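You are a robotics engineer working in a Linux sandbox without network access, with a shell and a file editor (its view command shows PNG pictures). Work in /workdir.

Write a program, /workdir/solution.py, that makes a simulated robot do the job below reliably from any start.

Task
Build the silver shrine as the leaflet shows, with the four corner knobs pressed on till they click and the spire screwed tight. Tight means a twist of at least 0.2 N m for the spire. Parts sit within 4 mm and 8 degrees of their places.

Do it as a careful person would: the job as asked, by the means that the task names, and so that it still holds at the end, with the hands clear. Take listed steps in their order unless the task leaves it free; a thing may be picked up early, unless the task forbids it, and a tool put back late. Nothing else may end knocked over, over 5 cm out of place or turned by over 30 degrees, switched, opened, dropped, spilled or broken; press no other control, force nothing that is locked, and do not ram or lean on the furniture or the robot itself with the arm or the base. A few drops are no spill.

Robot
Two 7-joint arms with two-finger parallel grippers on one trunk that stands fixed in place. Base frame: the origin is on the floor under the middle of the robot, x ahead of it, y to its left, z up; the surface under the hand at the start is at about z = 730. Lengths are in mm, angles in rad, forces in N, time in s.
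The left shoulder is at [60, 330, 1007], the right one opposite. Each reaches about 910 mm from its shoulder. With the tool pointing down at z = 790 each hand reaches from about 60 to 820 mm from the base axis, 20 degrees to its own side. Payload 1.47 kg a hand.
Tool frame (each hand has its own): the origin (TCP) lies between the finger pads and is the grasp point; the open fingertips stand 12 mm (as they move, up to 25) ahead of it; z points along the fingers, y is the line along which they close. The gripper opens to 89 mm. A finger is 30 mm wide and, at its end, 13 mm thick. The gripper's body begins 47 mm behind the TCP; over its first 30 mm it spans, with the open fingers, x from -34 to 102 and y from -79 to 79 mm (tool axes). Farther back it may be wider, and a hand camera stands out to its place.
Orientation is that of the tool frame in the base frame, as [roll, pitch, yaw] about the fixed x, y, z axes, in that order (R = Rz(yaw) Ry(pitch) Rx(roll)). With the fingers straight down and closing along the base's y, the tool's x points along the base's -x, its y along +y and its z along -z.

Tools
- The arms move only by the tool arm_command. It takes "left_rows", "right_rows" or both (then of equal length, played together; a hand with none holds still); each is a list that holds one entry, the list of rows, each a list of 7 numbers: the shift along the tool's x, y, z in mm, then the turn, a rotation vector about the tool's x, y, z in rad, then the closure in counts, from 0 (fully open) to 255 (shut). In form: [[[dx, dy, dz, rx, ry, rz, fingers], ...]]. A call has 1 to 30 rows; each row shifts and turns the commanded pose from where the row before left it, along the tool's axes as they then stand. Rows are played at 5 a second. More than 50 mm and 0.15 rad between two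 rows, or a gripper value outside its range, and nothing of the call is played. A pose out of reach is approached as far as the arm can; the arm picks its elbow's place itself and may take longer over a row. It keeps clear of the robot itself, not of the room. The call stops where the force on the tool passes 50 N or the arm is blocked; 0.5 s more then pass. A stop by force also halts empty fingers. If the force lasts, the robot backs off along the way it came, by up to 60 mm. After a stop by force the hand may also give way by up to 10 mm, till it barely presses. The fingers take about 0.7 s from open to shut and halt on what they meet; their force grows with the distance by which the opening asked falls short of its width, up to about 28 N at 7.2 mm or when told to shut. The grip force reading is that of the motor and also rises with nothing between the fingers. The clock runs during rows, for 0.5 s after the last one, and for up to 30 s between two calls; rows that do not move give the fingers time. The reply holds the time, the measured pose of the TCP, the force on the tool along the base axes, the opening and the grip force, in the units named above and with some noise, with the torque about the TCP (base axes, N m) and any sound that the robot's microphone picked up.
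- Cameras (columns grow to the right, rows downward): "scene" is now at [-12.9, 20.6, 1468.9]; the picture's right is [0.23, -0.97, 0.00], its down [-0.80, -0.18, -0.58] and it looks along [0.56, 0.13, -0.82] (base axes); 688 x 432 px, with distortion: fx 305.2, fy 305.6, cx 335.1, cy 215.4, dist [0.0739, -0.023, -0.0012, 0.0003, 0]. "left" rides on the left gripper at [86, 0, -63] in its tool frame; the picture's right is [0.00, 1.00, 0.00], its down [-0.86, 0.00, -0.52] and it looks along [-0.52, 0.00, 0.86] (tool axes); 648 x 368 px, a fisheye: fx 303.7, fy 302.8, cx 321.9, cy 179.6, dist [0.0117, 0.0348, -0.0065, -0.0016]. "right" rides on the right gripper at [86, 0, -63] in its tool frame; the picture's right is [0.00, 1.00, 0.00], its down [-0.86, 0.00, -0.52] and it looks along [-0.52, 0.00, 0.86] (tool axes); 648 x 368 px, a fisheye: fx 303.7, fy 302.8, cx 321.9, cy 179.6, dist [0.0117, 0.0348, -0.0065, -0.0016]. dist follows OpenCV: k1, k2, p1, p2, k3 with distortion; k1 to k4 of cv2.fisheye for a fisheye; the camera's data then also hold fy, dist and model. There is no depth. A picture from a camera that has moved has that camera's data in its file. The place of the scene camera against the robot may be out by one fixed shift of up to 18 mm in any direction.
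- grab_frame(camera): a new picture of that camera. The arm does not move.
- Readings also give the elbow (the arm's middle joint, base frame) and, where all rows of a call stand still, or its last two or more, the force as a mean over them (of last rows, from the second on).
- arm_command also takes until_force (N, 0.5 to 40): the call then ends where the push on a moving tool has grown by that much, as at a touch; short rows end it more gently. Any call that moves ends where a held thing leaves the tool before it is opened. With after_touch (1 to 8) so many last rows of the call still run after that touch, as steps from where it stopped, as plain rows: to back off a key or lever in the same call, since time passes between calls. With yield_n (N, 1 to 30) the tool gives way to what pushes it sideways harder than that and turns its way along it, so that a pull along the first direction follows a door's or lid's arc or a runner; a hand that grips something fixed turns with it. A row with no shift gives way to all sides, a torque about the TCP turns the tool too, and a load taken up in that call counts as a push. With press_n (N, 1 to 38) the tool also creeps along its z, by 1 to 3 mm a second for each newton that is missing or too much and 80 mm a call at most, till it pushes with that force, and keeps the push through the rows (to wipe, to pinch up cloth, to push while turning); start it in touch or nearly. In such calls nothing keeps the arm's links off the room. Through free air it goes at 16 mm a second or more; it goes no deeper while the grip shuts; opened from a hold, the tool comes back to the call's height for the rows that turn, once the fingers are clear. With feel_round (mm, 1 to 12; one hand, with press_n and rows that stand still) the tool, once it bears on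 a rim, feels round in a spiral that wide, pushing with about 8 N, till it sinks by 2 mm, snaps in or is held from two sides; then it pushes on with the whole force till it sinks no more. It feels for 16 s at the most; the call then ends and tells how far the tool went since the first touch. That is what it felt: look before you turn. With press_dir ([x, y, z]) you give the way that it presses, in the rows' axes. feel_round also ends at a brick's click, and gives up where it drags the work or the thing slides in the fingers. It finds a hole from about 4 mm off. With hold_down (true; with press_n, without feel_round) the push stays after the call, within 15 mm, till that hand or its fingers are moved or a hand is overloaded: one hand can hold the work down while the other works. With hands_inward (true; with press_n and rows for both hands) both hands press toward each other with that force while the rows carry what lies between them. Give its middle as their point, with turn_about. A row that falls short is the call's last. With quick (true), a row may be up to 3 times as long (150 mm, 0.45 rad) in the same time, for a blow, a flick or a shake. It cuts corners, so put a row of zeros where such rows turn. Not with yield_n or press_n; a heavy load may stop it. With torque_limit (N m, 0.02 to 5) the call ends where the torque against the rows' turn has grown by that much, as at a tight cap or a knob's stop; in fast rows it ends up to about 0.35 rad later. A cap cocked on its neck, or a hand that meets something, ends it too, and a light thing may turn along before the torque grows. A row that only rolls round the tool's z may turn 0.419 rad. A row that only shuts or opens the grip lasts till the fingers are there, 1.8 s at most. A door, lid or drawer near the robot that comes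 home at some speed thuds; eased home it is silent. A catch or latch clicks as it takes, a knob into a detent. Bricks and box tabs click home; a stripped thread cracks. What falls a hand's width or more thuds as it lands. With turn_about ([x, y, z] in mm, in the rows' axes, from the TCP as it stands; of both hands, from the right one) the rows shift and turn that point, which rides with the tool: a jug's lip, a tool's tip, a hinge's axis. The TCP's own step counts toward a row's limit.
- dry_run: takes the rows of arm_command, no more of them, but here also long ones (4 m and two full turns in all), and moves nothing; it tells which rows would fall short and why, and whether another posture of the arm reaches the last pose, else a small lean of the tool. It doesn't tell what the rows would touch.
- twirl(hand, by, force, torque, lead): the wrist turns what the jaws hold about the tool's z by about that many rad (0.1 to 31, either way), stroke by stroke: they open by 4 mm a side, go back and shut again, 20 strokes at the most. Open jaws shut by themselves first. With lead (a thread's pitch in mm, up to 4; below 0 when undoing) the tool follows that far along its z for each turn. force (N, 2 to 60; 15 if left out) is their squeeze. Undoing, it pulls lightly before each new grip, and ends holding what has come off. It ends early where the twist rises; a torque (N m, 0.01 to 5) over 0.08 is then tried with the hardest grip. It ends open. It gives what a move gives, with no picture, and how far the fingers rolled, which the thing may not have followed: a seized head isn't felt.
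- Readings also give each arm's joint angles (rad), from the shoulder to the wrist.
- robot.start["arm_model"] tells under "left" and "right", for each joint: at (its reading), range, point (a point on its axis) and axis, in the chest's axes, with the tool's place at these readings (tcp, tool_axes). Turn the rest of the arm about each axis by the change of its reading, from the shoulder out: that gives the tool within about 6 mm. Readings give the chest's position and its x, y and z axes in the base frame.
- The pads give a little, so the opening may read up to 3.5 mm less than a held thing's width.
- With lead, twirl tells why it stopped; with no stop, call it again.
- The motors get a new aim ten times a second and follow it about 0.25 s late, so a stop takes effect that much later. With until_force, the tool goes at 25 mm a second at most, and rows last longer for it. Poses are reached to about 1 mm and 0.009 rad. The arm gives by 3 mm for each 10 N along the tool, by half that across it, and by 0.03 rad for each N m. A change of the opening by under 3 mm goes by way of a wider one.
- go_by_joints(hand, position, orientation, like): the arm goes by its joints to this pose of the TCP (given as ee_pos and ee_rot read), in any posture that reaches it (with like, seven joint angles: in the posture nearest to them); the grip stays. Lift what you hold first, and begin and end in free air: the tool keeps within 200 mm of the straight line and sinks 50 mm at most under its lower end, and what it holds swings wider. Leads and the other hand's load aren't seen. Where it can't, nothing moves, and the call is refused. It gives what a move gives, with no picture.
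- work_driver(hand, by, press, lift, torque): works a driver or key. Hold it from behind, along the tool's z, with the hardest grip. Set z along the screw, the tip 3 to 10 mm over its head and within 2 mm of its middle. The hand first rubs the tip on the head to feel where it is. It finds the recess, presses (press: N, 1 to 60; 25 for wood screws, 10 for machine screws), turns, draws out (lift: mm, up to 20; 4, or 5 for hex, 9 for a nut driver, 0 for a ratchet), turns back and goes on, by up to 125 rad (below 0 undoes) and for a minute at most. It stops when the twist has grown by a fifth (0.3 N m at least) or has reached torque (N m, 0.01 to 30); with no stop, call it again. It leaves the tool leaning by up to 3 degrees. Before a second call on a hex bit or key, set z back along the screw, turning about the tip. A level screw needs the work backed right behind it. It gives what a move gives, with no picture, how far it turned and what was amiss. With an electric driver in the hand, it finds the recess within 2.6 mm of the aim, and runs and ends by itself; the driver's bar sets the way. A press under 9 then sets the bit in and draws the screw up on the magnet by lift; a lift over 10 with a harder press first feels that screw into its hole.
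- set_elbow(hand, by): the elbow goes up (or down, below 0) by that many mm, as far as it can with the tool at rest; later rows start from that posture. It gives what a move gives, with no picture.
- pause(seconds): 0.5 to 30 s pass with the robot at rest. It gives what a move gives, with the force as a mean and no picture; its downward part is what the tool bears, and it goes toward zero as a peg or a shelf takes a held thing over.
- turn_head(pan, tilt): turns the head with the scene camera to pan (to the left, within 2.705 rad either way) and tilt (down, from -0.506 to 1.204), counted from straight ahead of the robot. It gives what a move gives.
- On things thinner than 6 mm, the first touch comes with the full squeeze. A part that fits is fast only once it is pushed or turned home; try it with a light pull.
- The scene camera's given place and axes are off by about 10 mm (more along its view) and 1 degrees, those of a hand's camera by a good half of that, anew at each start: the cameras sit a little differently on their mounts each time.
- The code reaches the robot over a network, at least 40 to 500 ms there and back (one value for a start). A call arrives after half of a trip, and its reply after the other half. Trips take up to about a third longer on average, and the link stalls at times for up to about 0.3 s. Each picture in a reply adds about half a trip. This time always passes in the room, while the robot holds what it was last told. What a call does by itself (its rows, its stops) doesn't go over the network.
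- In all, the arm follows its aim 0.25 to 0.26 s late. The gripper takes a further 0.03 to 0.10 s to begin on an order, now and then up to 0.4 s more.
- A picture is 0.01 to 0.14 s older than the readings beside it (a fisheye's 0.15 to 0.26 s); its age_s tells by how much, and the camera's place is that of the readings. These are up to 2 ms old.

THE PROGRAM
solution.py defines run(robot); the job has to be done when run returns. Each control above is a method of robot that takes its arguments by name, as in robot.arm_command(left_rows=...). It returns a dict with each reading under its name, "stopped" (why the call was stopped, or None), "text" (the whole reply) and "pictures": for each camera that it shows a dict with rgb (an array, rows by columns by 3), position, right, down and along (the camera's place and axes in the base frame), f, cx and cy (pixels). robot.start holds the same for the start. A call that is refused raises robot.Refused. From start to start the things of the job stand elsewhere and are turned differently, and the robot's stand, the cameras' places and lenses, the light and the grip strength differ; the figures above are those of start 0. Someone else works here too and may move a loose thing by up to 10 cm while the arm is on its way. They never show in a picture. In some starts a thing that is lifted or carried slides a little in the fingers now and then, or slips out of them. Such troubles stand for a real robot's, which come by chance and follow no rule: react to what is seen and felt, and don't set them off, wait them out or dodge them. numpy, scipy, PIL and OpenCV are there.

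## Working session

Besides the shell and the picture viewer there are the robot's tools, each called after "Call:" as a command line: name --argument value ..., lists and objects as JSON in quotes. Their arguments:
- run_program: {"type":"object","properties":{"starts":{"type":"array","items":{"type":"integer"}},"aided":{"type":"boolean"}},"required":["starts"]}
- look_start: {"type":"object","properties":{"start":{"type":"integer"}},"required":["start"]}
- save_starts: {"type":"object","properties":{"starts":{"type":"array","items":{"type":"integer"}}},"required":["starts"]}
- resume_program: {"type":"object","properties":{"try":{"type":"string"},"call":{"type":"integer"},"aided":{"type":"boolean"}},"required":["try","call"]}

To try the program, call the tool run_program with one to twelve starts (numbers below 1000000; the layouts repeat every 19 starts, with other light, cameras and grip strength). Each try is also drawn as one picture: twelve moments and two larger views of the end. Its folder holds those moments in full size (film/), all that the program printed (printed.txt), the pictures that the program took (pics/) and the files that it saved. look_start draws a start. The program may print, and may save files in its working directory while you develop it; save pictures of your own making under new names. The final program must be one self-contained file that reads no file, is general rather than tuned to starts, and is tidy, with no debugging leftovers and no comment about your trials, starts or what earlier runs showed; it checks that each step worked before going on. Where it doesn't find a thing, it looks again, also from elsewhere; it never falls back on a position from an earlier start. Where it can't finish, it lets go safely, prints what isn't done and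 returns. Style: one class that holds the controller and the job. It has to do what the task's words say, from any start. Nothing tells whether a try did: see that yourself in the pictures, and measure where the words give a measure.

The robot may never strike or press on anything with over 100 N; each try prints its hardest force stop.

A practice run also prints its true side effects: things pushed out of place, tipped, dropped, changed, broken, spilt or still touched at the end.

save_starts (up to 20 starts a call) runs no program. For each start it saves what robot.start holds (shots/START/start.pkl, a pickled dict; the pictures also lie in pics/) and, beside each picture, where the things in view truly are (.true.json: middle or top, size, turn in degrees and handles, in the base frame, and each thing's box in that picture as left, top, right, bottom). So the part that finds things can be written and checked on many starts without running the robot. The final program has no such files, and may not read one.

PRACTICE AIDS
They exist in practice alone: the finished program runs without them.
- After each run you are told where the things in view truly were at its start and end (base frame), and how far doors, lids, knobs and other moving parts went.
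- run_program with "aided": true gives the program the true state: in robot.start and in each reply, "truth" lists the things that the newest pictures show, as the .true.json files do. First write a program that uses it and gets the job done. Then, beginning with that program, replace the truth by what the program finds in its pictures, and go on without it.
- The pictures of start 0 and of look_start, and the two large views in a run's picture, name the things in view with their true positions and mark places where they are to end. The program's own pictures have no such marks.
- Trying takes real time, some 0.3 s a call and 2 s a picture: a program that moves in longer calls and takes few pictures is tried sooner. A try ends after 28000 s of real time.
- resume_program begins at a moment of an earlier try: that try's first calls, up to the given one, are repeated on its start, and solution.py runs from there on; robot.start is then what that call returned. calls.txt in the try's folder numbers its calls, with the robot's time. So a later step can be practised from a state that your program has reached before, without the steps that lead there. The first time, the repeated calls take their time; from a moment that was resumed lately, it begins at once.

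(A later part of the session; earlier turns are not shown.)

```bash
cd /workdir; sed -n 1060,1576p final.py | head -c 29500
```

```text
        return views

    def survey(self, turn=0.0):
        """Pictures of the whole table from high above."""
        views = []
        for hand, spots in (("left", ((400, 380, -0.3), (600, 280, 0.3), (480, 120, 0))),
                            ("right", ((480, -50, 0), (600, -230, -0.3), (400, -330, 0.3)))):
            self.park(OTHER[hand])
            if self.held[hand] is None and self.opening[hand] < OPEN:
                self.jaws(hand, OPEN)
            for x, y, heading in spots:
                if self.follow(hand, downward((x, y, MAT_Z), heading + turn, 0.5) @ pose(-CAMERA - 430 * GAZE)):
                    views.append(self.photograph(hand))
        return views

    def on_tray(self, point, margin):
        return (abs(apply(inv(self.tray.pose), point)[:2]) < TRAY_HALF + margin).all()

    def on_table(self, point):
        local = apply(inv(self.tray.pose), point)[:2]
        return (local == np.clip(local, *TABLE)).all()

    def locate_plate(self, name, views, z, *without):
        """The best fit of the platform or the canopy with its top at height z, or None."""
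        shape, relief = KINDS[name], self.relief(*without) if self.calibrated else None
        others = [t.pose for t in self.things if t.name in ("platform", "canopy") and t.state == "loose"
                  and not any(t is w for w in without)]
        fits = []
        for guess in self.scan(name, views, z, lambda p: self.on_tray(p, 20)
                               and all(norm(p[:2] - other[:2, 3]) > 100 for other in others)):
            best = self.best_views(views, apply(guess, shape.middle), 6)
            fits += [self.refine(shape, guess @ pose((0, y, 0)), best, (10, 10, 0.5, 0.003, 0.003, 0.08),
                                 (14, 8, 5, 3, 2, 1.5), relief) for y in (-12, 12) if best]
        fit = max(fits, key=lambda f: f.score, default=None)
        return fit if fit and fit.score > 0.15 else None

    def explore(self):
        """Finds the tray and the platform, calibrates the cameras on them and finds all else."""
        for turn in (0, 0.5, -0.5):
            views = self.survey(turn)
            fits = [self.fit_with_mounts(KINDS["tray"], guess, views, (16, 10, 6, 4, 2.5, 1.5))
                    for guess in self.scan("tray", views, MAT_Z)[:2]]
            tray = max(fits, key=lambda f: f.score, default=None)
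            if tray is None or tray.score < 0.25:
                continue
            self.things, self.mounts = [], tray.mounts
            self.add("trunk", np.eye(4), "fixed")
            self.tray = self.add("tray", tray.pose, "fixed")
            for name, places in RACKS.items():
                for place in places:
                    self.add(name, tray.pose @ place, "racked", self.tray)
            self.add("leaflet", self.locate_leaflet(views), "fixed")
            platform = self.locate_plate("platform", views, MAT_Z + PLATFORM_HEIGHT)
            if platform is None:
                continue
            self.platform = self.add("platform", platform.pose, "loose")
            close = self.calibrate()
            if close:
                views = [self.masked(view, view.hands, 4) for view in views + close]
                tray = self.refine(KINDS["tray"], tray.pose, views[:-len(close)], LEVEL, relief=self.relief(self.tray))
                self.update(self.tray, levelled(tray.pose, MAT_Z))
                for name, count in LOOSE.items():
                    for _ in range(count):
                        self.add(name, None, "lost")
                self.find_lost(views)
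                return
        raise RuntimeError("the tray or the platform was not found")

    def locate_leaflet(self, views):
        """The leaflet stands behind the tray."""
        fits = [self.refine(KINDS["leaflet"], self.tray.pose @ pose((x, 220, TABLE_Z - MAT_Z)), views,
                            (30, 15, 0.01, 0.001, 0.001, 0.06), (20, 12, 8, 5, 3, 2)) for x in (-80, -20, 40, 100)]
        return max(fits, key=lambda f: f.score).pose

    def calibrate(self):
        """Finds how both cameras sit, from pictures of the platform; returns these, or None."""
        middle, views = self.platform.pose[:3, 3], []
        for hand in ("right", "left"):
            self.park(OTHER[hand])
            for turn, pitch, height, ahead, aside in CALIBRATION_POSES:
                frame = downward(middle + height * UP, self.outward(hand, middle) + SIDE[hand] * turn, pitch)
                frame = shifted(frame, (frame[:3, 0] * (ahead - 90 * pitch) + frame[:3, 1] * aside) * (1, 1, 0))
                if self.posture(hand, frame) is not None and self.follow(hand, frame):
                    views.append(self.photograph(hand))
        fit = self.fit_with_mounts(KINDS["platform"], self.platform.pose, views, (14, 9, 6, 4, 2.5, 1.5, 1.2, 1.2), 1)
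        if np.nanmin(fit.scores) < 0.08 or fit.score < 0.2:
            return None
        self.mounts, self.offsets, self.calibrated = fit.mounts, fit.offsets, True
        self.update(self.platform, fit.pose)
        return views

    def move_shrine(self, where, share=1.0):
        """Moves the model of the shrine that share of the way to where its deck was seen."""
        deck = self.deck()
        change = inv(deck.pose) @ levelled(where, deck.pose[2, 3])
        moved = deck.pose @ pose(share * change[:3, 3], share * bearing(change[:, 0]))
        self.update(self.platform, moved @ inv(deck.pose) @ self.platform.pose)

    def track_shrine(self, views):
        """Finds the shrine in these pictures; returns how far it has moved, or None if they do not show it."""
        deck = self.deck()
        relief, old = self.relief(deck), deck.pose
        fit, wider = (self.refine(deck.kind, old, views, (5, 5, 0.4, 0.002, 0.002, 0.04), spreads, relief)
                      for spreads in ((2.5, 1.5, 1.2), (9, 6, 4, 2.5, 1.5, 1.2)))
        anywhere = self.locate_plate(deck.name, views, old[2, 3] + deck.kind.pieces[0][:, 2].max(),
                                     self.platform, *[t for t in self.things if t.state == "mounted"])
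        if anywhere and anywhere.pose[:3, 0] @ old[:3, 0] > 0:
            anywhere = self.refine(deck.kind, anywhere.pose, views, LEVEL, (2.5, 1.5, 1.2), relief)
            wider = max(wider, anywhere, key=lambda f: f.score)
        if wider.score > 1.25 * fit.score:
            fit = wider
        if fit.score < 0.15:
            return None
        self.move_shrine(fit.pose, 0.6 if near(fit.pose, old, 1.5, 0.01) else 1)
        return norm((fit.pose - old)[:2, 3])

    def measure_shrine(self, hand, count=1):
        """Measures where the shrine stands from straight above, with more pictures if it has moved."""
        deck, views = self.deck(), []
        for turn in (0, 1.6, -1.6):
            views += self.look_at(hand, deck.pose[:3, 3], [turn], 270, OVERHEAD)
            moved = self.track_shrine(views) if len(views) >= count else None
            if moved is not None and (moved < 1.5 or len(views) > 2):
                return
        for turn in (0, 0.5, -0.5):
            self.track_shrine(self.survey(turn))
            views = self.look_at(hand, deck.pose[:3, 3], (-1.6, 0, 1.6), 270, OVERHEAD)
            if views and self.track_shrine(views) is not None:
                return
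        raise RuntimeError(f"the {deck.name} was not found again")

    def settle(self, shape, guess, views, relief, spreads=(6, 4, 2.5, 1.5, 1.2)):
        """Fits a loose part freely; if it may stand upright or lie flat on what is under it, it is taken to."""
        fit = self.refine(shape, guess, views, (4, 4, 4, 0.15, 0.15, 0.15), spreads, relief)
        if shape.reversible and tilt(fit.pose) > QUARTER:
            fit.pose = fit.pose @ pose(2 * shape.middle, (np.pi, 0, 0))
        top = fit.pose[:3, 2] if shape.stands else fit.pose[:3, 1] * np.sign(fit.pose[2, 1])
        if top[2] > 0.97 and (shape.stands or shape.turns == 2):
            middle, turn = apply(fit.pose, shape.middle), unit(np.cross(top, UP)) * np.arccos(min(top[2], 1))
            flat = pose(middle, rot(turn) @ fit.pose[:3, :3]) @ pose(-shape.middle)
            sunk = np.median(heights(relief, middle + ring(0, 0, 2))) - apply(flat, shape.points)[:, 2].min()
            level = self.refine(shape, shifted(flat, sunk * UP), views, LEVEL, (4, 2.5, 1.5, 1.2), relief)
            if level.score > 0.85 * fit.score or near(level.pose, fit.pose, 3.5, 0.1):
                return level
        return fit

    def homes(self, name):
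        """The poses in the racks and on the shrine where a part of this kind can sit and none is known to."""
        poses = [self.tray.pose @ place for place in RACKS.get(name, [])]
        poses += [self.deck().pose @ place for part, base, places in STEPS for place in places
                  if part == name and base == self.deck().name]
        return [p for p in poses if not any(near(p, t.pose, 8, 4) for t in self.named(name, "racked", "mounted"))]

    def identify(self, name, point, views, relief, tries, reach=0):
        """The best fit of a kind of part to a lump seen near a point, however it may lie."""
        shape = KINDS[name]
        views = self.best_views(views, np.r_[point[:2], max(point[2], heights(relief, point)) + 5], 5, relief)
        if len(views) < 2:
            return Record(score=0)
        reach = max(reach, 8 + 0.1 * shape.size.max() + 0.4 * (shape.size.max() - np.median(shape.size)))
        fits = [self.settle(shape, guess, views, relief)
                for guess in self.recognise(shape, point, reach, views[:3], relief)[:tries]]
        fits += [self.refine(shape, home, views, (1, 1, 1, 0.02, 0.02, 0.02), (2.5, 1.5, 1.2), relief)
                 for home in self.homes(name) if norm((home[:3, 3] - point)[:2]) < reach]
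        for fit in fits if shape.turns else ():
            fit.score = min(fit.score, 2.5 * fit.weakest)  # a long part's sides alone would match any straight strip
        fit = max(fits, key=lambda f: f.score)
        if not shape.turns:
            fit.pose = pose(fit.pose[:3, 3], bearing(fit.pose[:, 2])) @ pose(turn=(0, tilt(fit.pose), 0))
        return fit

    def find_lost(self, views):
        """Finds in these pictures what it can of the parts whose place is not known."""
        for canopy in self.named("canopy", "lost"):
            fit = self.locate_plate("canopy", views, MAT_Z + 12)
            if fit:
                canopy.pose, canopy.state = fit.pose, "loose"
        for material in ("red", "silver", "gold"):
            lost = [t for t in self.things if t.state == "lost" and t.kind.material == material]
            if not lost:
                continue
            names, relief, offers = sorted({t.name for t in lost}), self.relief(), []
            smallest = min((t.kind for t in lost), key=lambda shape: shape.size.prod())
            known = [apply(t.pose, piece) for t in self.things if t.state not in ("held", "lost")
                     for piece in t.kind.skins.get(material, [])]
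            for point in self.spots(smallest, views, material, known)[:len(lost) + 4]:
                for name in names:
                    fit = self.identify(name, point, views, relief, 3)
                    if fit.score > 0.15 and self.vacant(middle := apply(fit.pose, KINDS[name].middle)):
                        offers.append((fit.score * 0.6 ** self.doubts(middle), name, fit.pose, middle))
                if len(lost) == 1 and offers and offers[-1][0] > 0.25:
                    break
            for _, name, where, middle in sorted(offers, key=lambda offer: -offer[0]):
                parts = self.named(name, "lost")
                if parts and self.vacant(middle):
                    parts[0].pose, parts[0].state = where, "seen"

    def vacant(self, point):
        """Whether this point is over the table, and no known part has its middle there."""
        known = [t for t in self.things if t.state not in ("held", "lost")]
        return self.on_table(point) and all(norm(self.centre(t) - point) > 14 for t in known)

    def examine(self, part, point):
        """Looks at a point from close by and from three sides, to see whether and just how a part lies there."""
        views = self.look_at(self.nearest(point), point, (-1.9, 0, 1.9), 150 + part.kind.size.max() / 2)
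        fit = self.identify(part.name, point, views, self.relief(part), 6, 35 * (part.state == "lost"))
        part.state = "lost"
        if fit.score > 0.17 and self.vacant(apply(fit.pose, part.kind.middle)):
            part.pose, part.state = fit.pose, "loose"
        else:
            self.blanks.append(point)

    def retrace(self, part, *also):
        """Looks for a part that has got away: where it was, where the last pictures have changed, and also there."""
        before, self.recent, part.state = self.recent[:1] + self.recent[1:][-3:], [], "lost"
        for earlier in before:
            self.park(OTHER[earlier.hand])
            self.jaws(earlier.hand, 70)
            if self.follow(earlier.hand, earlier.tools[earlier.hand]):
                self.recent.append(self.photograph(earlier.hand))
                self.recent[-1].masks["changed"] = changes(self.recent[-1], earlier)
        points = [self.centre(part)]
        if self.recent:
            spots = self.spots(part.kind, self.recent, "changed", [apply(part.pose, p) for p in part.kind.pieces])
            stayed = self.refine(part.kind, part.pose, self.recent, LEVEL, (2.5, 1.5), self.relief()).score > 0.2
            points = points + spots[:3] if stayed else spots[:3] + points
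        for point in points + list(also):
            if part.state == "lost":
                self.examine(part, point)

    def fit_hold(self, hand, views):
        """Finds in these pictures how a part sits between the fingers; False if they do not show it there."""
        part, fits = self.held[hand], []
        before = {id(view): inv(self.eye(view)) @ view.tools[hand] for view in views}
        for x, z in itertools.product((0, -8, 8), (0, 8, 16, 24)) if len(views) > 1 else [(0, 0)]:
            guess = shifted(part.hold, (x, 0, z))
            fits.append(self.fit(part.kind, views, lambda change, view: before[id(view)] @ twist(change) @ guess,
                                 (4, 0.2, 4, 0.005, 0.1, 0.05), (9, 6, 4, 2.5, 1.5, 1.2)))
            fits[-1].hold = twist(fits[-1].x) @ guess
        fit = max(fits, key=lambda f: f.score)
        if fit.score > 0.14 and not near(fit.hold, part.hold, 1, 0.012):
            part.hold, part.width = fit.hold, self.width(hand)
        return fit.score > 0.14

    def regard(self, hand):
        """Turns a held part before the other hand's camera, to see how it sits; False if it is not seen."""
        part, other, side = self.held[hand], OTHER[hand], SIDE[hand]
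        spot = np.array([540, side * 120, 1130])
        self.park(hand)
        self.jaws(other, OPEN)
        self.travel(other, downward(spot - 40 * UP, side, 1.5) @ pose(-CAMERA - 280 * GAZE))
        views = []
        for turn in (-1.3, 0, 1.3):
            self.travel(hand, downward(spot, side + turn))
            views.append(self.photograph(other, part))
        self.park(hand)
        views.append(self.photograph(hand, part))
        self.park(other)
        return self.fit_hold(hand, views)

    def seek(self, part, turn):
        """Looks for a lost part around where it was last, then all over the table."""
        views = []
        if part.pose is not None:
            point = np.r_[self.centre(part)[:2], MAT_Z + 20]
            views = self.look_at(self.nearest(point), point, turn + np.array([-2.2, -0.7, 0.7, 2.2]), 280)
            self.find_lost(views)
        if part.state == "lost" or self.doubts(self.centre(part)):
            part.state = "lost"
            self.find_lost(views + self.survey(turn))

    # -------------------------------------------------------------- planning

    def crowding(self, reliefs, tool, narrow, wide):
        """A cost for how near the hand comes to things on its way to a pose; infinite if it touches."""
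        points = apply(tool, hand_points(narrow, min(wide, OPEN)))
        if approach(tool)[2] < 0.995:
            points = np.vstack([points, points[::2] + 20 * approach(tool)])
        allowance = 0.15 * (points[:, 2] - points[:, 2].min())
        cells, least = cell_of(points), np.inf
        for relief, (margin, cost) in zip(reliefs[::-1], MARGINS[::-1]):
            if (points[:, 2] - np.minimum(margin, allowance) < relief[cells] + 0.5).any():
                break
            least = cost
        return least

    def strain(self, hand, tool, relief):
        """A cost for how near to its limits the arm is at a tool pose; infinite if it cannot be there."""
        key = (hand, *np.rint(tool[:3, 3] / 8), *np.rint(30 * tool[:3, 1:3].ravel()))
        if key not in self.postures:
            self.postures[key] = self.posture(hand, tool)
        angles = self.postures[key]
        if angles is None or not above(relief, self.arm_points(hand, angles)):
            return np.inf
        snags = sum(hand == other and near(tool, where, 45, 0.3) for other, where in self.snags)
        return (0.1 * abs(angles[6]) + 3 * max(0, abs(angles[6]) - 2.5) + 4 * max(0, 0.85 - angles[3])
                + 2 * max(0, 0.5 - abs(angles[5])) + 2 * max(0, abs(angles[2]) - 0.6) + 3 * snags)

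    def rater(self, shape, ends, parts):
        """A function that rates a grip, by its number, on a part at one of these poses.

        The parts stand at the first of the poses. The function returns each
        hand's cost by heading, and the spare opening to use by heading.
        """
        @functools.lru_cache(None)
        def reliefs(index):
            relief = self.relief(*(parts[index:index + 1] if len(parts) > 1 else parts))
            return [widened(relief, margin) for margin, _ in MARGINS]

        @functools.lru_cache(None)
        def rate(end, number):
            hold, maps = shape.grips[number], reliefs(min(end, len(parts)))
            tools = ends[end] @ hold.tools
            costs, spares = np.full((2, len(tools)), np.inf), np.zeros(len(tools))
            corners = np.vstack(finger_pieces(hold.width))
            for i, tool in enumerate(tools):
                if slant(tool) == np.inf or not above(maps[-1], apply(tool, corners)):
                    continue
                cost, spares[i] = min((self.crowding(maps, tool, hold.width, hold.width + spare) + extra, spare)
                                      for spare, extra in ((18, 0), (8, 0.6)))
                if cost < np.inf:
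                    costs[:, i] = [cost + slant(tool) + self.strain(hand, tool, maps[0])
                                   + self.strain(hand, shifted(tool, 50 * approach(tool)), maps[0]) for hand in SIDE]
            return costs, spares

        return rate

    def plan_carry(self, parts, base, places, uses):
        """Chooses which part one hand carries to which place next, and how; None if none can."""
        shape = parts[0].kind
        ends = [part.pose for part in parts] + [base.pose @ place for place in places]
        rate, plans, costs = self.rater(shape, ends, parts), {}, np.full((len(parts), len(places)), 1e3)
        for i, j in np.ndindex(costs.shape):
            bounds = [hold.cost + slant(ends[i] @ hold.tools).min() + slant(ends[len(parts) + j] @ hold.tools).min()
                      if hold.use in uses else np.inf for hold in shape.grips]
            for number in np.argsort(bounds):
                if bounds[number] > costs[i, j] - 0.4:
                    break
                hold, (taking, spares) = shape.grips[number], rate(i, number)
                if bounds[number] - slant(ends[i] @ hold.tools).min() + taking.min() > costs[i, j] - 0.2:
                    continue
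                putting, rooms = rate(len(parts) + j, number)
                turn = hold.headings[:, None] - hold.headings
                total = hold.cost + taking[:, :, None] + putting[:, None] + mismatch(shape, turn)
                h, a, b = np.unravel_index(total.argmin(), total.shape)
                if total[h, a, b] < costs[i, j]:
                    costs[i, j], hand = total[h, a, b], list(SIDE)[h]
                    plans[i, j] = Record(part=parts[i], base=base, place=places[j], cost=costs[i, j], meeting=None,
                                         target=places[j] @ pose(turn=turn[b, a]),
                                         take=Record(hand=hand, grip=hold, tool=hold.tools[a], spare=spares[a]),
                                         put=Record(hand=hand, grip=hold, tool=hold.tools[a], spare=rooms[b]))
        return plans.get(min(zip(*linear_sum_assignment(costs)), key=lambda pair: costs[pair]))

    def stations(self, shape):
        """Roomy points on the mat, beside the tray and on the canopy, where a part could be put down."""
        relief = self.relief()
        room = 4 * cv2.distanceTransform(np.uint8(abs(relief - self.tray.pose[2, 3]) < 1)[::4, ::4], cv2.DIST_L2, 5)
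        points = [apply(self.tray.pose, (470, -30, TABLE_Z - MAT_Z))]
        points += [apply(canopy.pose, (x, 0, 12)) for canopy in self.named("canopy", "mounted") for x in (-62, 62)]
        for _ in range(4):
            i, j = np.unravel_index(room.argmax(), room.shape)
            points.append(np.r_[MAP_CORNER + (4 * i, 4 * j), self.tray.pose[2, 3]])
            cv2.circle(room, (int(j), int(i)), 25, 0, -1)
        return [p for p in points if abs(heights(relief, p + ring(0, 0, shape.size.max() / 2 + 4)) - p[2]).max() < 1.5]

    def meeting(self, take, put):
        """A pose in the air where both hands can grip a part at once in these ways; None if there is none."""
        gap = inv(take.tool) @ put.tool
        points = hand_points(put.grip.width, put.grip.width + put.spare)[::2]
        if any(in_hand(apply(pose((0, 0, a)) @ gap @ pose((0, 0, -b)), points), take.grip.width, 3)
               for a, b in ((0, 0), (0, 25), (25, 0), (0, 50), (50, 0))):
            return None
        across = unit(take.tool[:3, 2] - put.tool[:3, 2])
        aligned = pose(turn=Rotation.align_vectors([(0, -SIDE[take.hand], 0)], [across])[0].as_matrix())
        relief = widened(self.relief(), 20) + 25
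        for z, y in itertools.product((900, 970, 1040, 1110), (0, 100, -100)):
            offers = []
            for roll in around(12):
                where = pose((430, y, z), (0, roll, 0)) @ aligned
                tools = [(move.hand, where @ move.tool @ pose((0, 0, -back)))
                         for move in (take, put) for back in (0, 80)]
                if all(slant(tool) < np.inf and above(relief, apply(tool, points)) for _, tool in tools):
                    offers.append((sum(self.strain(hand, tool, relief) + slant(tool) for hand, tool in tools), where))
            cost, where = min(offers, key=lambda offer: offer[0], default=(np.inf, None))
            if cost < np.inf:
                return where
        return None

    def plan_handover(self, part, base, places):
        """Chooses how one hand takes a part and gives it to the other, which mounts it; None if they cannot."""
        shape = part.kind
        rate = self.rater(shape, [part.pose] + [base.pose @ place for place in places], [part])
        takes, puts = [], []
        for (number, hold), (h, hand) in itertools.product(enumerate(shape.grips), enumerate(SIDE)):
            costs, spares = rate(0, number)
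            takes += [Record(hand=hand, grip=hold, tool=hold.tools[a], spare=spares[a], cost=hold.cost + costs[h, a])
                      for a in np.argsort(costs[h])[:2] if costs[h, a] < np.inf]
            for j in range(len(places)) if hold.use == "mount" and abs(hold.lean) < 0.5 else ():
                costs, spares = rate(1 + j, number)
                b = costs[h].argmin()
                puts += [Record(hand=hand, grip=hold, tool=tool, spare=spares[b], cost=hold.cost + costs[h, b],
                                place=places[j], turn=hold.headings[b] - heading)
                         for tool, heading in zip(hold.tools, hold.headings)
                         if costs[h, b] + mismatch(shape, hold.headings[b] - heading) < np.inf]
        pairs = [(take, put) for take in takes for put in puts if take.hand != put.hand
                 and take.tool[:3, 2] @ put.tool[:3, 2] < 0.3]
        for take, put in sorted(pairs, key=lambda pair: pair[0].cost + pair[1].cost)[:1500]:
            where = self.meeting(take, put)
            if where is not None:
                return Record(part=part, base=base, place=put.place, cost=take.cost + put.cost, meeting=where,
                              target=put.place @ pose(turn=put.turn), take=take, put=put)
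        return None

    def plan_regrip(self, part, upright):
        """Chooses how a part is put down where it can be gripped better, upright or as it lies; None if it cannot."""
        shape, poses = part.kind, []
        for point in self.stations(shape):
            if upright:
                poses.append(pose(point))
            elif point[2] < MAT_Z + 5 and norm((point - self.centre(part))[:2]) > 30:
                for turn in (2.4, -2.4):
                    lying = pose(turn=turn - bearing(part.pose[:, 2])) @ pose(turn=part.pose[:3, :3])
                    lying = lying @ pose(-shape.middle)
                    poses.append(shifted(lying, point - apply(lying, shape.points)[:, 2].min() * UP))
        if not poses:
            return None
        return self.plan_carry([part], self.tray, [inv(self.tray.pose) @ where for where in poses],
                               ("mount", "stand") if upright else ("mount", "stand", "pass"))

    def slides(self, part):
        """Shifts, the best first, that take a part to where it has more room, or that at least stir it."""
        relief, points = self.relief(part), apply(part.pose, part.kind.points)
        floor, passable = points[:, 2].min(), cv2.erode(relief, np.ones((5, 5)))
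        room = np.minimum(cv2.distanceTransform(np.uint8(relief < floor + 5), cv2.DIST_L2, 5), 35)
        room = room + 0.3 * np.minimum(cv2.distanceTransform(np.uint8(relief < floor + 70), cv2.DIST_L2, 5), 90)
        offers = []
        for direction in ring(0, 0, 1, corners=24):
            way = [np.zeros(3)]
            while len(way) < 26 and above(passable, points + way[-1] + 5 * direction + 2 * UP) and (
                    heights(relief, self.centre(part) + way[-1] + 5 * direction + ring(0, 0, 14)) > floor - 5).all():
                way.append(way[-1] + 5 * direction)
            rooms = heights(room, np.array(way)[:, None] + points)
            gains = rooms.min(1) + rooms.mean(1) - 0.5 * np.arange(len(way))
            offers.append((gains.max() - gains[0], way[gains.argmax()]))
        shifts = [shift for gain, shift in sorted(offers, key=lambda offer: -offer[0]) if gain > 3]
        return shifts[:8] + list(ring(0, 0, 25, corners=6) @ pose(turn=len(self.snags))[:3, :3])

    def plan_drag(self, part):
        """Chooses how shut fingertips slide a part that cannot be gripped; None if they cannot."""
        relief, body, middle = widened(self.relief(part), 2), hand_points(0, 0), self.centre(part)
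        surface, tips = self.relief(), body[body[:, 2] > fingertip(0) - 10]
        spots = middle + np.vstack([np.zeros(3), *[ring(0, 0, radius, corners=8) for radius in (4, 8, 16)]])
        touches = []
        for heading, lean in itertools.product(around(12), LEANS[:9]):
            frame = touching((0, 0, 0), heading, lean)
            for spot in resting(surface, spots, apply(frame, tips)):
                tool = shifted(frame, spot)
                if spot[2] < middle[2] + 30 and above(relief, apply(shifted(tool, -1.5 * UP), body)):
                    touches.append((norm((spot - middle)[:2]) / 3 + slant(tool), tool))
        touches.sort(key=lambda touch: touch[0])
        for shift, (_, tool) in itertools.product(self.slides(part), touches[:200]):
            way = [shifted(tool, share * shift) for share in np.linspace(0, 1, 8)]
            if all(above(relief, apply(frame, body)) for frame in way):
                frames = (shifted(tool, 50 * UP), tool, way[-1])
                costs = {hand: sum(self.strain(hand, frame, relief) for frame in frames) for hand in SIDE}
                if min(costs.values()) < 9:
                    return Record(part=part, hand=min(costs, key=costs.get), tool=tool, shift=shift)
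        return None

    def plan_over(self, hands, tools, opening, part):
        """The easiest of these hands and tool poses, all pointing down, that keeps clear of all but a part."""
        relief = widened(self.relief(part), 2)
        offers = [(self.strain(hand, tool, relief) + self.strain(hand, shifted(tool, 60 * UP), relief), hand, tool)
                  for hand in hands for tool in tools if above(relief, apply(tool, hand_points(opening, opening)))]
        cost, hand, tool = min(offers, key=lambda offer: offer[0], default=(np.inf, None, None))
        if cost == np.inf:
            raise RuntimeError(f"the {part.name} is out of reach")
        return hand, tool

    def plan_brace(self, canopy, turner):
        """Chooses how a hand bears down on the canopy, clear of the other one as that turns about the point turner."""
        relief, offers = widened(self.relief(), 3), []
        ways = [(40, 0), (40, np.pi), (10, 0), (10, np.pi), (0, QUARTER), (0, -QUARTER)]
        for (opening, roll), heading, lean in itertools.product(ways, around
```

```bash
cd /workdir; sed -n 1500,1958p final.py
```

```text
                way.append(way[-1] + 5 * direction)
            rooms = heights(room, np.array(way)[:, None] + points)
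            gains = rooms.min(1) + rooms.mean(1) - 0.5 * np.arange(len(way))
            offers.append((gains.max() - gains[0], way[gains.argmax()]))
        shifts = [shift for gain, shift in sorted(offers, key=lambda offer: -offer[0]) if gain > 3]
        return shifts[:8] + list(ring(0, 0, 25, corners=6) @ pose(turn=len(self.snags))[:3, :3])

    def plan_drag(self, part):
        """Chooses how shut fingertips slide a part that cannot be gripped; None if they cannot."""
        relief, body, middle = widened(self.relief(part), 2), hand_points(0, 0), self.centre(part)
        surface, tips = self.relief(), body[body[:, 2] > fingertip(0) - 10]
        spots = middle + np.vstack([np.zeros(3), *[ring(0, 0, radius, corners=8) for radius in (4, 8, 16)]])
        touches = []
        for heading, lean in itertools.product(around(12), LEANS[:9]):
            frame = touching((0, 0, 0), heading, lean)
            for spot in resting(surface, spots, apply(frame, tips)):
                tool = shifted(frame, spot)
                if spot[2] < middle[2] + 30 and above(relief, apply(shifted(tool, -1.5 * UP), body)):
                    touches.append((norm((spot - middle)[:2]) / 3 + slant(tool), tool))
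        touches.sort(key=lambda touch: touch[0])
        for shift, (_, tool) in itertools.product(self.slides(part), touches[:200]):
            way = [shifted(tool, share * shift) for share in np.linspace(0, 1, 8)]
            if all(above(relief, apply(frame, body)) for frame in way):
                frames = (shifted(tool, 50 * UP), tool, way[-1])
                costs = {hand: sum(self.strain(hand, frame, relief) for frame in frames) for hand in SIDE}
                if min(costs.values()) < 9:
                    return Record(part=part, hand=min(costs, key=costs.get), tool=tool, shift=shift)
        return None

    def plan_over(self, hands, tools, opening, part):
        """The easiest of these hands and tool poses, all pointing down, that keeps clear of all but a part."""
        relief = widened(self.relief(part), 2)
        offers = [(self.strain(hand, tool, relief) + self.strain(hand, shifted(tool, 60 * UP), relief), hand, tool)
                  for hand in hands for tool in tools if above(relief, apply(tool, hand_points(opening, opening)))]
        cost, hand, tool = min(offers, key=lambda offer: offer[0], default=(np.inf, None, None))
        if cost == np.inf:
            raise RuntimeError(f"the {part.name} is out of reach")
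        return hand, tool

    def plan_brace(self, canopy, turner):
        """Chooses how a hand bears down on the canopy, clear of the other one as that turns about the point turner."""
        relief, offers = widened(self.relief(), 3), []
        ways = [(40, 0), (40, np.pi), (10, 0), (10, np.pi), (0, QUARTER), (0, -QUARTER)]
        for (opening, roll), heading, lean in itertools.product(ways, around(24), (0.65, 0.8, 0.95, 1.1, 1.3)):
            frame = touching((0, 0, 0), heading, lean, opening, roll)
            body = apply(frame, hand_points(opening, opening)) + 3 * UP
            body = np.vstack([body, body[::3] - 55 * frame[:3, 2], body[::3] - 110 * frame[:3, 2]])
            for x, y in itertools.product((-64, 64, -78, 78), (0, -18, 18)):
                spot = apply(canopy.pose, (x, y, 12))
                if (spot - turner)[:2] @ frame[:2, 2] > 25:
                    continue
                points = body + (spot - turner)
                swept = np.where(points[:, 2] > 35, 122, 62) * (points[:, 2] > -35)
                if (np.hypot(*points.T[:2]) >= swept).all() and above(relief, body + spot):
                    tool = shifted(frame, spot)
                    far = shifted(tool, 8 * UP) @ pose((0, 0, -110))
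                    cost = abs(y) / 40 + abs(x) / 30 + (40 - opening) / 40 + abs(lean - 0.95)
                    offers += [Record(hand=hand, tool=tool, far=far, opening=opening, cost=cost + side * tool[1, 2])
                               for hand, side in SIDE.items()]
        best = Record(cost=np.inf)
        for offer in sorted(offers, key=lambda offer: offer.cost):
            if offer.cost < best.cost:
                offer.cost += self.strain(offer.hand, offer.tool, relief) + self.strain(offer.hand, offer.far, relief)
                best = min(best, offer, key=lambda offer: offer.cost)
        if best.cost == np.inf:
            raise RuntimeError("the canopy cannot be held")
        return best

    def plan(self, parts, base, places):
        """The next move of one of the parts: to its place if it can go there, else to where it can be regripped."""
        plan = self.plan_carry(parts, base, places, ("mount",))
        for part in parts:
            plan = (plan or part.kind.stands and self.plan_regrip(part, True) or self.plan_handover(part, base, places)
                    or tilt(part.pose) > 0.5 and self.plan_regrip(part, False))
        return plan or None

    # -------------------------------------------------------------- handling

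    def rise(self, part, tool):
        """How far the hand must go from a part for the fingers to be well over it."""
        top = apply(part.pose, part.kind.points)[:, 2].max()
        return max(50, top + 15 - apply(tool, np.vstack(finger_pieces(18)))[:, 2].min())

    def inspect(self, plan):
        """Looks closely at a part and ends over it, ready to grip; False if the plan no longer suits."""
        hand, part = plan.take.hand, plan.part
        tool, middle = part.pose @ plan.take.tool, self.centre(part)
        side = np.angle(np.exp(1j * (bearing(tool[:, 1]) + QUARTER - self.outward(hand, middle))))
        turns = side - np.copysign((1.5,) if part.state == "racked" else (3.0, 1.5), side)
        views = self.look_at(hand, middle, turns, 150 + part.kind.size.max() / 2)
        self.travel(hand, shifted(tool, self.rise(part, tool) * approach(tool)))
        views.append(self.photograph(hand))
        relief = self.relief(part)
        if part.state == "racked":
            fit = max((self.refine(part.kind, part.pose, views, LEVEL, spreads, relief)
                       for spreads in ((2.5, 1.5, 1.2), (6, 4, 2.5, 1.5, 1.2))), key=lambda f: f.score)
        else:
            fit = self.settle(part.kind, part.pose, views, relief)
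        if fit.score < 0.12 or (part.state == "loose" and fit.scores[-1] < 0.08):
            part.state, part.carrier = "lost", None
            return False
        suits = near(part.pose, fit.pose, 6, 0.15)
        part.pose = fit.pose
        return suits

    def close_on(self, part, move, tool):
        """Shuts the fingers on a part whose grip is at that tool pose; False if it is not between them."""
        slack = inv(self.tcp(move.hand)) @ tool
        self.jaws(move.hand, 0)
        if abs(self.width(move.hand) - move.grip.width) > 2.5:
            self.jaws(move.hand, move.grip.width + move.spare)
            return False
        part.hold = twist((slack[0, 3], 0, slack[2, 3], 0, rotvec(slack)[1], 0)) @ inv(move.tool)
        part.state, part.carrier, part.grip, part.slipped = "held", None, move.grip, False
        self.held[move.hand], part.width = part, self.width(move.hand)
        return True

    def take(self, plan):
        """Grips a part from where inspect has left the hand and lifts it clear."""
        hand, part = plan.take.hand, plan.part
        tool = part.pose @ plan.take.tool
        hover = shifted(tool, self.rise(part, tool) * approach(tool))
        self.jaws(hand, plan.take.grip.width + plan.take.spare)
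        if not (self.trim(hand, hover, 1.5)
                and not self.line(hand, shifted(tool, 3 * approach(tool)), step=10, until_force=5)
                and self.trim(hand, tool) and self.close_on(part, plan.take, tool)):
            self.line(hand, hover, step=10, until_force=10)
            self.snags.append((hand, tool))
            part.state, part.carrier = "seen", None
            raise RuntimeError(f"the {part.name} could not be gripped")
        stuck = self.line(hand, shifted(self.tcp(hand), 25 * UP), step=5, until_force=15)
        if stuck or self.line(hand, shifted(self.tcp(hand), 20 * UP), step=10) or not self.holds(hand):
            raise RuntimeError(f"the {part.name} did not come up")

    def hand_over(self, plan):
        """Gives the held part to the other hand."""
        giver, taker, part = plan.take.hand, plan.put.hand, plan.part
        back = pose((0, 0, -80))
        self.jaws(taker, plan.put.grip.width + plan.put.spare)
        self.travel(giver, plan.meeting @ inv(part.hold))
        tool = self.tcp(giver) @ part.hold @ plan.put.tool
        self.travel(taker, tool @ back)
        if (self.line(taker, tool, step=10, until_force=5) or not self.trim(taker, tool)
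                or not self.holds(giver) or not self.close_on(part, plan.put, tool)):
            self.line(taker, tool @ back, step=10)
            self.snags.append((taker, tool))
            raise RuntimeError(f"the {part.name} could not be handed over")
        self.held[giver] = None
        part.pose = pose(self.centre(part), (plan.base.pose @ plan.target)[:3, :3]) @ pose(-part.kind.middle)
        self.jaws(giver, plan.take.grip.width + 10)
        self.line(giver, self.tcp(giver) @ back, step=10, until_force=8)
        self.park(giver)

    def glance(self, hand):
        """Checks with one picture that the shrine is where it was measured, and corrects by a little."""
        deck = self.deck()
        fit = self.refine(deck.kind, deck.pose, [self.photograph(hand)], (1.5, 1.5, 0.3, 0.002, 0.002, 0.008),
                          (2.5, 1.5, 1.2), self.relief(deck))
        if fit.score < 0.12 or not near(fit.pose, deck.pose, 2, 0.02):
            return False
        self.move_shrine(fit.pose, 0.5)
        return True

    def sink(self, hand, goal, feel):
        """Lowers a held part into its place, feeling for it if need be; True once it sits."""
        part, clicks = self.held[hand], self.clicks
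        entry, down = part.kind.entry, (-goal[2, :3]).tolist()

        def gap():
            return self.tcp(hand)[2, 3] - goal[2, 3]

        def push(force):
            return self.line(hand, shifted(self.tcp(hand), -(gap() + 7) * UP), step=2, until_force=force)

        def sits():
            by_pin = part.name == "pillar" and part.width - self.width(hand) > 6
            clicked = part.name == "knob" and self.clicks > clicks
            return self.holds(hand) and (clicked or gap() < part.kind.slack + 25 * by_pin)

        def stuck():
            return self.holds(hand) and not sits() and gap() < entry + 5

        start = shifted(goal, (entry + 4) * UP)
        if self.line(hand, start, step=8, until_force=5) or not self.trim(hand, start, 0.4):
            return sits()
        for height in np.arange(entry - 16, 3, -20):
            if self.line(hand, shifted(goal, height * UP), step=2, until_force=5):
                break
        if not self.holds(hand) or not self.line(hand, shifted(goal, -7 * UP), step=2, until_force=5):
            return False
        if self.holds(hand) and (self.clicks <= clicks if part.name == "knob" else gap() > 1.5):
            push(10)
        if stuck():
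            circles = np.vstack([(0, 0, 0), ring(0, 0, 0.8, corners=8), ring(0, 0, 1.4, corners=8), np.zeros((2, 3))])
            self.play(hand, [self.row(hand, (*step, 0, 0, 0)) for step in np.diff(circles, axis=0) @ goal[:3, :3]],
                      press_n=6, press_dir=down)
            if feel and stuck():
                self.play(hand, [self.row(hand)] * 2, press_n=8, feel_round=4, press_dir=down)
            if self.holds(hand) and gap() < entry - 3:
                push(6)
        return sits()

    def put(self, plan):
        """Carries the held part to its place and seats it; the fingers stay on it."""
        hand, part = plan.put.hand, plan.part
        blocks_view, hover = part.name == "canopy", part.kind.entry + 25

        def goal(height=0.0):
            return shifted(plan.base.pose @ plan.target @ inv(part.hold), height * UP)

        for attempt in range(3):
            if attempt:
                if not self.regard(hand):
                    raise RuntimeError(f"the {part.name} is not seen between the fingers")
                if not above(self.relief(), apply(goal(1), hand_points(self.width(hand), self.width(hand) + 6))):
                    raise RuntimeError(f"the {part.name} sits askew between the fingers")
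                self.measure_shrine(OTHER[hand] if blocks_view else hand, 2)
                self.park(OTHER[hand])
            self.travel(hand, goal(hover))
            if blocks_view:
                self.fit_hold(hand, [self.photograph(hand, part)])
            elif not attempt and not self.glance(hand):
                self.measure_shrine(hand, 2)
                self.travel(hand, goal(hover))
            if self.sink(hand, goal(), attempt > 0):
                return
            if not self.holds(hand):
                raise RuntimeError(f"the {part.name} slipped out")
            self.line(hand, shifted(self.tcp(hand), hover * UP), step=4, until_force=15)
        self.snags.append((hand, goal()))
        raise RuntimeError(f"the {part.name} did not go into its place")

    def release(self, hand, spare):
        """Opens the fingers on a part that is borne by something else, and lifts the hand off it."""
        part, tool = self.held[hand], self.tcp(hand)
        self.jaws(hand, self.width(hand) + spare)
        part.pose, part.state, self.held[hand] = tool @ part.hold, "seen", None
        self.recent, self.blanks = [], []
        self.line(hand, shifted(tool, self.rise(part, tool) * approach(tool)), step=10, until_force=8)

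    def set_down(self, hand, where, spare):
        """Lowers the held part at this pose until something bears it, and lets go."""
        tool = where @ inv(self.held[hand].hold)
        self.travel(hand, shifted(tool, 35 * UP))
        if not self.line(hand, shifted(tool, 12 * UP), step=5, until_force=4):
            self.trim(hand, shifted(tool, 12 * UP), 1)
            self.line(hand, shifted(tool, -25 * UP), step=2, until_force=4)
        self.release(hand, spare)

    def drag(self, plan):
        """Slides a part under the shut fingertips, and looks where it has gone."""
        hand, part = plan.hand, plan.part
        self.park(OTHER[hand])
        self.jaws(hand, 0)
        self.travel(hand, shifted(plan.tool, 50 * UP))
        self.line(hand, shifted(plan.tool, 8 * UP), step=10, until_force=4)
        self.trim(hand, shifted(plan.tool, 8 * UP))
        if self.line(hand, shifted(plan.tool, -25 * UP), step=2, until_force=3):
            self.line(hand, shifted(self.tcp(hand), plan.shift), step=4, press_n=4,
                      press_dir=(-self.tcp(hand)[2, :3]).tolist())
        self.line(hand, shifted(self.tcp(hand), 50 * UP), step=10)
        self.snags.append((hand, plan.tool))
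        part.pose = shifted(part.pose, plan.shift)
        self.retrace(part)

    def press_knobs(self):
        """Presses on the knobs with a fingertip, the newest first, until all have clicked."""
        knobs = sorted(self.named("knob", "mounted"), key=lambda knob: -knob.since)
        self.measure_shrine(self.nearest(self.deck().pose[:3, 3]), 2)
        for knob in knobs:
            top = apply(knob.pose, (0, 0, knob.kind.size[2]))
            hand, tool = self.plan_over(SIDE, [touching(top, h, 0) @ pose((0, 4.5, 0)) for h in around(16)], 0, knob)
            self.park(OTHER[hand])
            self.jaws(hand, 0)
            self.travel(hand, shifted(tool, 30 * UP))
            self.trim(hand, shifted(tool, 12 * UP))
            for force in (10, 18):
                if self.clicks < len(knobs):
                    self.line(hand, shifted(tool, -10 * UP), step=2, until_force=force)
            gap = self.tcp(hand)[2, 3] - tool[2, 3]
            self.line(hand, shifted(tool, 40 * UP), step=8)
            if abs(gap) > 5:
                knob.state, knob.carrier = "seen", None
                raise RuntimeError("a knob is not down on its pin")
            if self.clicks >= len(knobs):
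                return
        if self.attempts["knobs clicked"] > 2:
            print("All knobs are pressed down, but not each was heard to click.")
            self.clicks = len(knobs)

    def brace(self, plan):
        """Bears down on the canopy with two fingertips, so that a twist cannot wring it off its pillars."""
        hand = plan.hand
        if (self.line(hand, shifted(plan.tool, 8 * UP), step=15, until_force=6)
                or not self.line(hand, shifted(plan.tool, -8 * UP), step=2, until_force=4)):
            raise RuntimeError("the canopy was not met where it had been seen")
        self.play(hand, [self.row(hand)] * 8, press_n=18, hold_down=True, press_dir=(-self.tcp(hand)[2, :3]).tolist())

    def screw(self, hand, point):
        """Twirls the spire, with the tool at this point, until the twist shows it to be tight."""
        for torque, higher in 7 * [(0.25, 0)] + [(0.25, -1), (0.24, 1), (0.23, -1), (0.22, 1), (0.22, 3), (0.22, 0)]:
            self.jaws(hand, SPIRE_OPENING)
            self.trim(hand, downward(point + higher * UP, bearing(self.tcp(hand)[:, 0])))
            if "torque asked for" in str(self.command("twirl", hand=hand, by=7, lead=1, force=28, torque=torque)):
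                return
        raise RuntimeError("the spire does not get tight")

    def tighten(self):
        """Screws the spire tight with one hand while the other holds the canopy."""
        spire, canopy = self.named("spire")[0], self.deck()
        lift = (fingertip(spire.kind.size[0]) + SPIRE_SHOULDER) * UP
        plan = self.plan_brace(canopy, spire.pose[:3, 3] + lift)
        hand, helper = OTHER[plan.hand], plan.hand
        tools = [downward(spire.pose[:3, 3] + lift, heading) for heading in around(16)]
        tool = self.plan_over([hand], tools, SPIRE_OPENING, spire)[1]
        self.park(helper)
        self.jaws(helper, plan.opening)
        self.jaws(hand, SPIRE_OPENING)
        self.travel(hand, shifted(tool, 60 * UP))
        if not self.glance(hand):
            self.measure_shrine(hand, 2)
            return
        tool[:3, 3] = spire.pose[:3, 3] + lift
        self.snags.append((helper, plan.tool))
        if not self.follow(helper, plan.far):
            raise RuntimeError("the hand finds no way to the canopy")
        try:
            self.trim(hand, shifted(tool, 50 * UP))
            if self.line(hand, tool, step=8, until_force=5) or not self.trim(hand, tool, 0.3):
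                raise RuntimeError("the spire was not met where it had been seen")
            self.brace(plan)
            self.jaws(hand, 0)
            if abs(self.width(hand) - spire.kind.size[0]) > 3.5:
                spire.state, spire.carrier = "seen", None
                raise RuntimeError("the spire is not on its rod")
            self.screw(hand, tool[:3, 3])
            self.tight = True
        finally:
            self.jaws(hand, SPIRE_OPENING)
            self.line(helper, shifted(self.tcp(helper), 10 * UP), step=5)
            self.line(helper, plan.far, step=15)
            self.line(hand, shifted(self.tcp(hand), 60 * UP), step=10, until_force=8)
            self.park(helper)

    # ------------------------------------------------------------------- job

    def mount(self, part, base, place):
        part.state, part.carrier, part.place, part.since = "mounted", base, place, self.state["t"]

    def carry(self, plan):
        """Carries out a plan, from the grip to the check that the part sits."""
        hand, part = plan.put.hand, plan.part
        self.take(plan)
        if plan.meeting is not None:
            self.hand_over(plan)
        if plan.base is self.tray:
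            self.set_down(hand, plan.base.pose @ plan.target, plan.put.spare)
            return
        self.put(plan)
        self.release(hand, min(plan.put.spare, 10))
        high = (part.pose - plan.base.pose @ plan.target)[2, 3] > 3
        part.pose = plan.base.pose @ plan.target
        if not (high and part.name == "cushion"):
            self.mount(part, plan.base, plan.place)
        if part.name != "spire":
            self.measure_shrine(hand)

    def advance(self, name, base, places):
        """Gets one more part of a kind toward one of its free places."""
        base = self.named(base)[0]
        for part in self.named(name, "lost"):
            if part.state == "lost":
                self.seek(part, 0.5 * (self.attempts[name] % 3 - 1))
        for part in self.named(name, "seen"):
            self.examine(part, self.centre(part))
        for part, place in itertools.product(self.named(name, "loose"), places):
            off = self.centre(part) - apply(base.pose @ place, part.kind.middle)
            if norm(off[:2]) < 2.5 and abs(off[2]) < 2 and tilt(part.pose) < 0.08:
                self.mount(part, base, place)
                return
        on_shrine = [part for part in self.named(name, "loose")
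                     if norm((self.centre(part) - base.pose[:3, 3])[:2]) < 110 and self.centre(part)[2] > MAT_Z + 30]
        parts = on_shrine or self.named(name, "loose") or self.named(name, "racked")
        if not parts:
            raise RuntimeError(f"the {name} was not found")
        plan = self.plan(parts, base, places)
        if plan is None:
            for part in self.named(name, "loose"):
                slide = self.plan_drag(part)
                if slide:
                    self.drag(slide)
                    return
                part.state = "seen"
            raise RuntimeError(f"there is no way to bring the {name} to its place")
        if name == "canopy":
            self.measure_shrine(plan.put.hand, 2)
        if self.inspect(plan):
            self.carry(plan)

    def free_hands(self):
        """After a mishap, sets down what is still held and looks for what has slipped out."""
        for hand in SIDE:
            part = self.held[hand]
            if part is None:
                continue
            self.jaws(hand, 0)
            if self.holds(hand):
                spot = resting(self.relief(), part.pose[None, :3, 3], part.kind.points @ part.pose[:3, :3].T)[0]
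                self.park(OTHER[hand])
                self.set_down(hand, pose(spot, part.pose[:3, :3]), 10)
                continue
            last = apply(self.tcp(hand) @ part.hold, part.kind.middle)
            self.held[hand], part.state = None, "lost"
            self.jaws(hand, self.width(hand) + 10)
            if self.tcp(hand)[2, 3] < heights(widened(self.relief(), 30), last) + 60:
                self.line(hand, shifted(self.tcp(hand), 60 * UP), step=10, until_force=8)
            self.retrace(part, np.r_[last[:2], heights(self.relief(), last) + 10])

    def duties(self):
        """What is still to be done, in the leaflet's order: a name for each thing, and the action that gets it on."""
        duties = {}
        for name, base, places in STEPS:
            mounted = self.named(name, "mounted")
            free = [place for place in places if not any(part.place is place for part in mounted)]
            if name == "knob" and self.clicks < len(mounted):
                duties["knobs clicked"] = self.press_knobs
            if free:
                duties[name] = functools.partial(self.advance, name, base, free)
        if not self.tight:
            duties["spire tight"] = self.tighten
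        return duties

    def attempt(self, action):
        """Runs an action; whatever goes wrong in it is reported, so that the job can go on or end safely."""
        try:
            action()
        except Exception as error:
            print("Trouble:", error)
            return False
        return True

    def run(self):
        explored = self.attempt(self.explore)
        while explored and self.duties():
            name, action = next(iter(self.duties().items()))
            self.attempts[name] += 1
            if self.attempts[name] > 10 + 2 * len(self.named(name)):
                break
            if self.attempt(self.free_hands):
                self.attempt(action)
        self.attempt(self.free_hands)
        for hand in SIDE:
            self.attempt(functools.partial(self.park, hand))
        if self.duties():
            print("Not done:", ", ".join(self.duties()))


def run(robot):
    ShrineBuilder(robot).run()
```

```bash
cd /workdir; grep -n "left the tool" runs/042_start215/calls.txt | cut -c1-300; sed -n 1,3p runs/042_start215/calls.txt | cut -c1-400; tail -n 330 runs/042_start215/calls.txt | grep -v "pause" | cut -c1-150 | head -130; cat dev/replay.py
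```

```text
1 1.1 s arm_command
2 4.0 s go_by_joints
3 5.2 s arm_command
1442 2422.9 s go_by_joints
1443 2424.7 s arm_command
1444 2426.9 s arm_command
1445 2427.7 s arm_command
1446 2428.5 s arm_command
1447 2429.3 s arm_command
1448 2430.1 s arm_command
1449 2432.3 s arm_command
1450 2434.5 s arm_command
1451 2436.1 s arm_command
1452 2439.1 s arm_command
1453 2443.0 s go_by_joints
1454 2443.9 s arm_command
1456 2448.3 s go_by_joints
1457 2449.5 s arm_command
1459 2450.8 s grab_frame
1460 2452.0 s arm_command
1461 2455.2 s go_by_joints
1462 2456.6 s arm_command
1464 2460.4 s go_by_joints
1465 2464.6 s arm_command
1467 2465.8 s grab_frame
1468 2466.8 s arm_command
1470 2469.4 s arm_command
1471 2472.8 s go_by_joints
1472 2474.7 s arm_command
1474 2475.8 s grab_frame
1475 2476.9 s arm_command
1477 2479.4 s arm_command
1478 2482.2 s go_by_joints
1480 2483.3 s grab_frame
1481 2486.1 s arm_command
1482 2490.4 s go_by_joints
1483 2492.2 s arm_command
1485 2493.4 s grab_frame
1486 2494.8 s arm_command
1487 2497.1 s go_by_joints
1489 2498.3 s grab_frame
1490 2500.6 s go_by_joints
1491 2502.6 s arm_command
1493 2503.8 s grab_frame
1494 2507.8 s arm_command
1495 2511.6 s go_by_joints
1497 2512.7 s grab_frame
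1498 2515.9 s go_by_joints
1500 2517.1 s grab_frame
1501 2520.2 s go_by_joints
1503 2521.4 s grab_frame
1504 2530.7 s go_by_joints
1505 2531.9 s arm_command
1507 2533.1 s grab_frame
1508 2534.6 s arm_command
1509 2538.4 s go_by_joints
1510 2539.8 s arm_command
1512 2541.0 s grab_frame
1513 2542.3 s arm_command
1514 2544.8 s go_by_joints
1515 2546.2 s arm_command
1517 2547.4 s grab_frame
1518 2551.6 s arm_command
1519 2556.5 s go_by_joints
1520 2558.5 s arm_command
1522 2559.7 s grab_frame
1523 2562.2 s arm_command
1524 2566.3 s go_by_joints
1525 2568.1 s arm_command
1527 2569.3 s grab_frame
1528 2571.0 s arm_command
1529 2573.8 s go_by_joints
1531 2574.9 s grab_frame
1532 2585.3 s arm_command
1533 2590.4 s go_by_joints
1534 2591.8 s arm_command
1536 2594.8 s arm_command
1537 2598.2 s go_by_joints
1538 2602.7 s go_by_joints
1539 2603.9 s arm_command
1540 2610.8 s arm_command
1542 2613.7 s arm_command
1543 2617.1 s go_by_joints
1544 2621.7 s go_by_joints
1545 2622.9 s arm_command
1546 2629.4 s arm_command
1548 2632.4 s arm_command
1549 2635.8 s go_by_joints
1550 2640.2 s go_by_joints
1551 2641.4 s arm_command
1552 2648.5 s go_by_joints
1553 2649.9 s arm_command
1555 2655.3 s go_by_joints
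1556 2658.5 s arm_command
1557 2660.8 s arm_command
1558 2661.7 s arm_command
1559 2663.8 s arm_command
1560 2666.0 s arm_command
1561 2667.6 s arm_command
1562 2669.9 s arm_command
1563 2674.1 s go_by_joints
1564 2675.5 s arm_command
1566 2679.8 s go_by_joints
1567 2681.0 s arm_command
1569 2682.2 s grab_frame
1570 2683.6 s arm_command
1571 2686.7 s go_by_joints
1572 2688.1 s arm_command
1574 2691.3 s go_by_joints
1575 2694.7 s arm_command
1577 2695.9 s grab_frame
1578 2697.1 s arm_command
1580 2699.8 s arm_command
1581 2703.3 s go_by_joints
1582 2705.3 s arm_command
1584 2706.4 s grab_frame
1585 2707.5 s arm_command
1587 2710.1 s arm_command
1588 2712.9 s go_by_joints
1590 2714.1 s grab_frame
1591 2717.3 s arm_command
1592 2722.5 s go_by_joints
1593 2727.9 s go_by_joints
1594 2731.5 s arm_command
1596 2732.7 s grab_frame
1597 2733.8 s arm_command
1598 2736.7 s go_by_joints
1599 2737.7 s arm_command
1601 2738.9 s grab_frame
1602 2740.0 s arm_command
1603 2742.9 s go_by_joints
1604 2743.9 s arm_command
1606 2745.1 s grab_frame
import sys,glob,json,os,pickle,cv2,numpy as np,time
sys.path.insert(0,'/workdir'); import final as F
from final import *
np.set_printoptions(linewidth=200,suppress=True,precision=1)
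def load(run):
    fs=sorted(glob.glob(f'/workdir/runs/{run}/pics/*.png'),key=lambda f:int(os.path.basename(f).split('_')[0])); V=[]
    for f in fs:
        j=json.load(open(f[:-3]+'json')); j['rgb']=cv2.imread(f)[...,::-1]; v=read_picture(j,f[:-4].split('_')[-1]); v.hands=[]; V.append(v)
    return V
def builder(V,ncal):
    class R: start=pickle.load(open(sorted(glob.glob('/workdir/shots/*/start.pkl'))[0],'rb'))
    s=ShrineBuilder(R); s.survey=lambda turn=0:V[:6]
    def calibrate():
        fit=s.fit_with_mounts(KINDS['platform'],s.platform.pose,V[6:ncal],(14,9,6,4,2.5,1.5,1.2,1.2),1); print('cal',fit.score,np.nanmin(fit.scores))
        s.mounts,s.offsets,s.calibrated=fit.mounts,fit.offsets,True; s.update(s.platform,fit.pose); return V[6:ncal]
    s.calibrate=calibrate; s.explore(); return s
```

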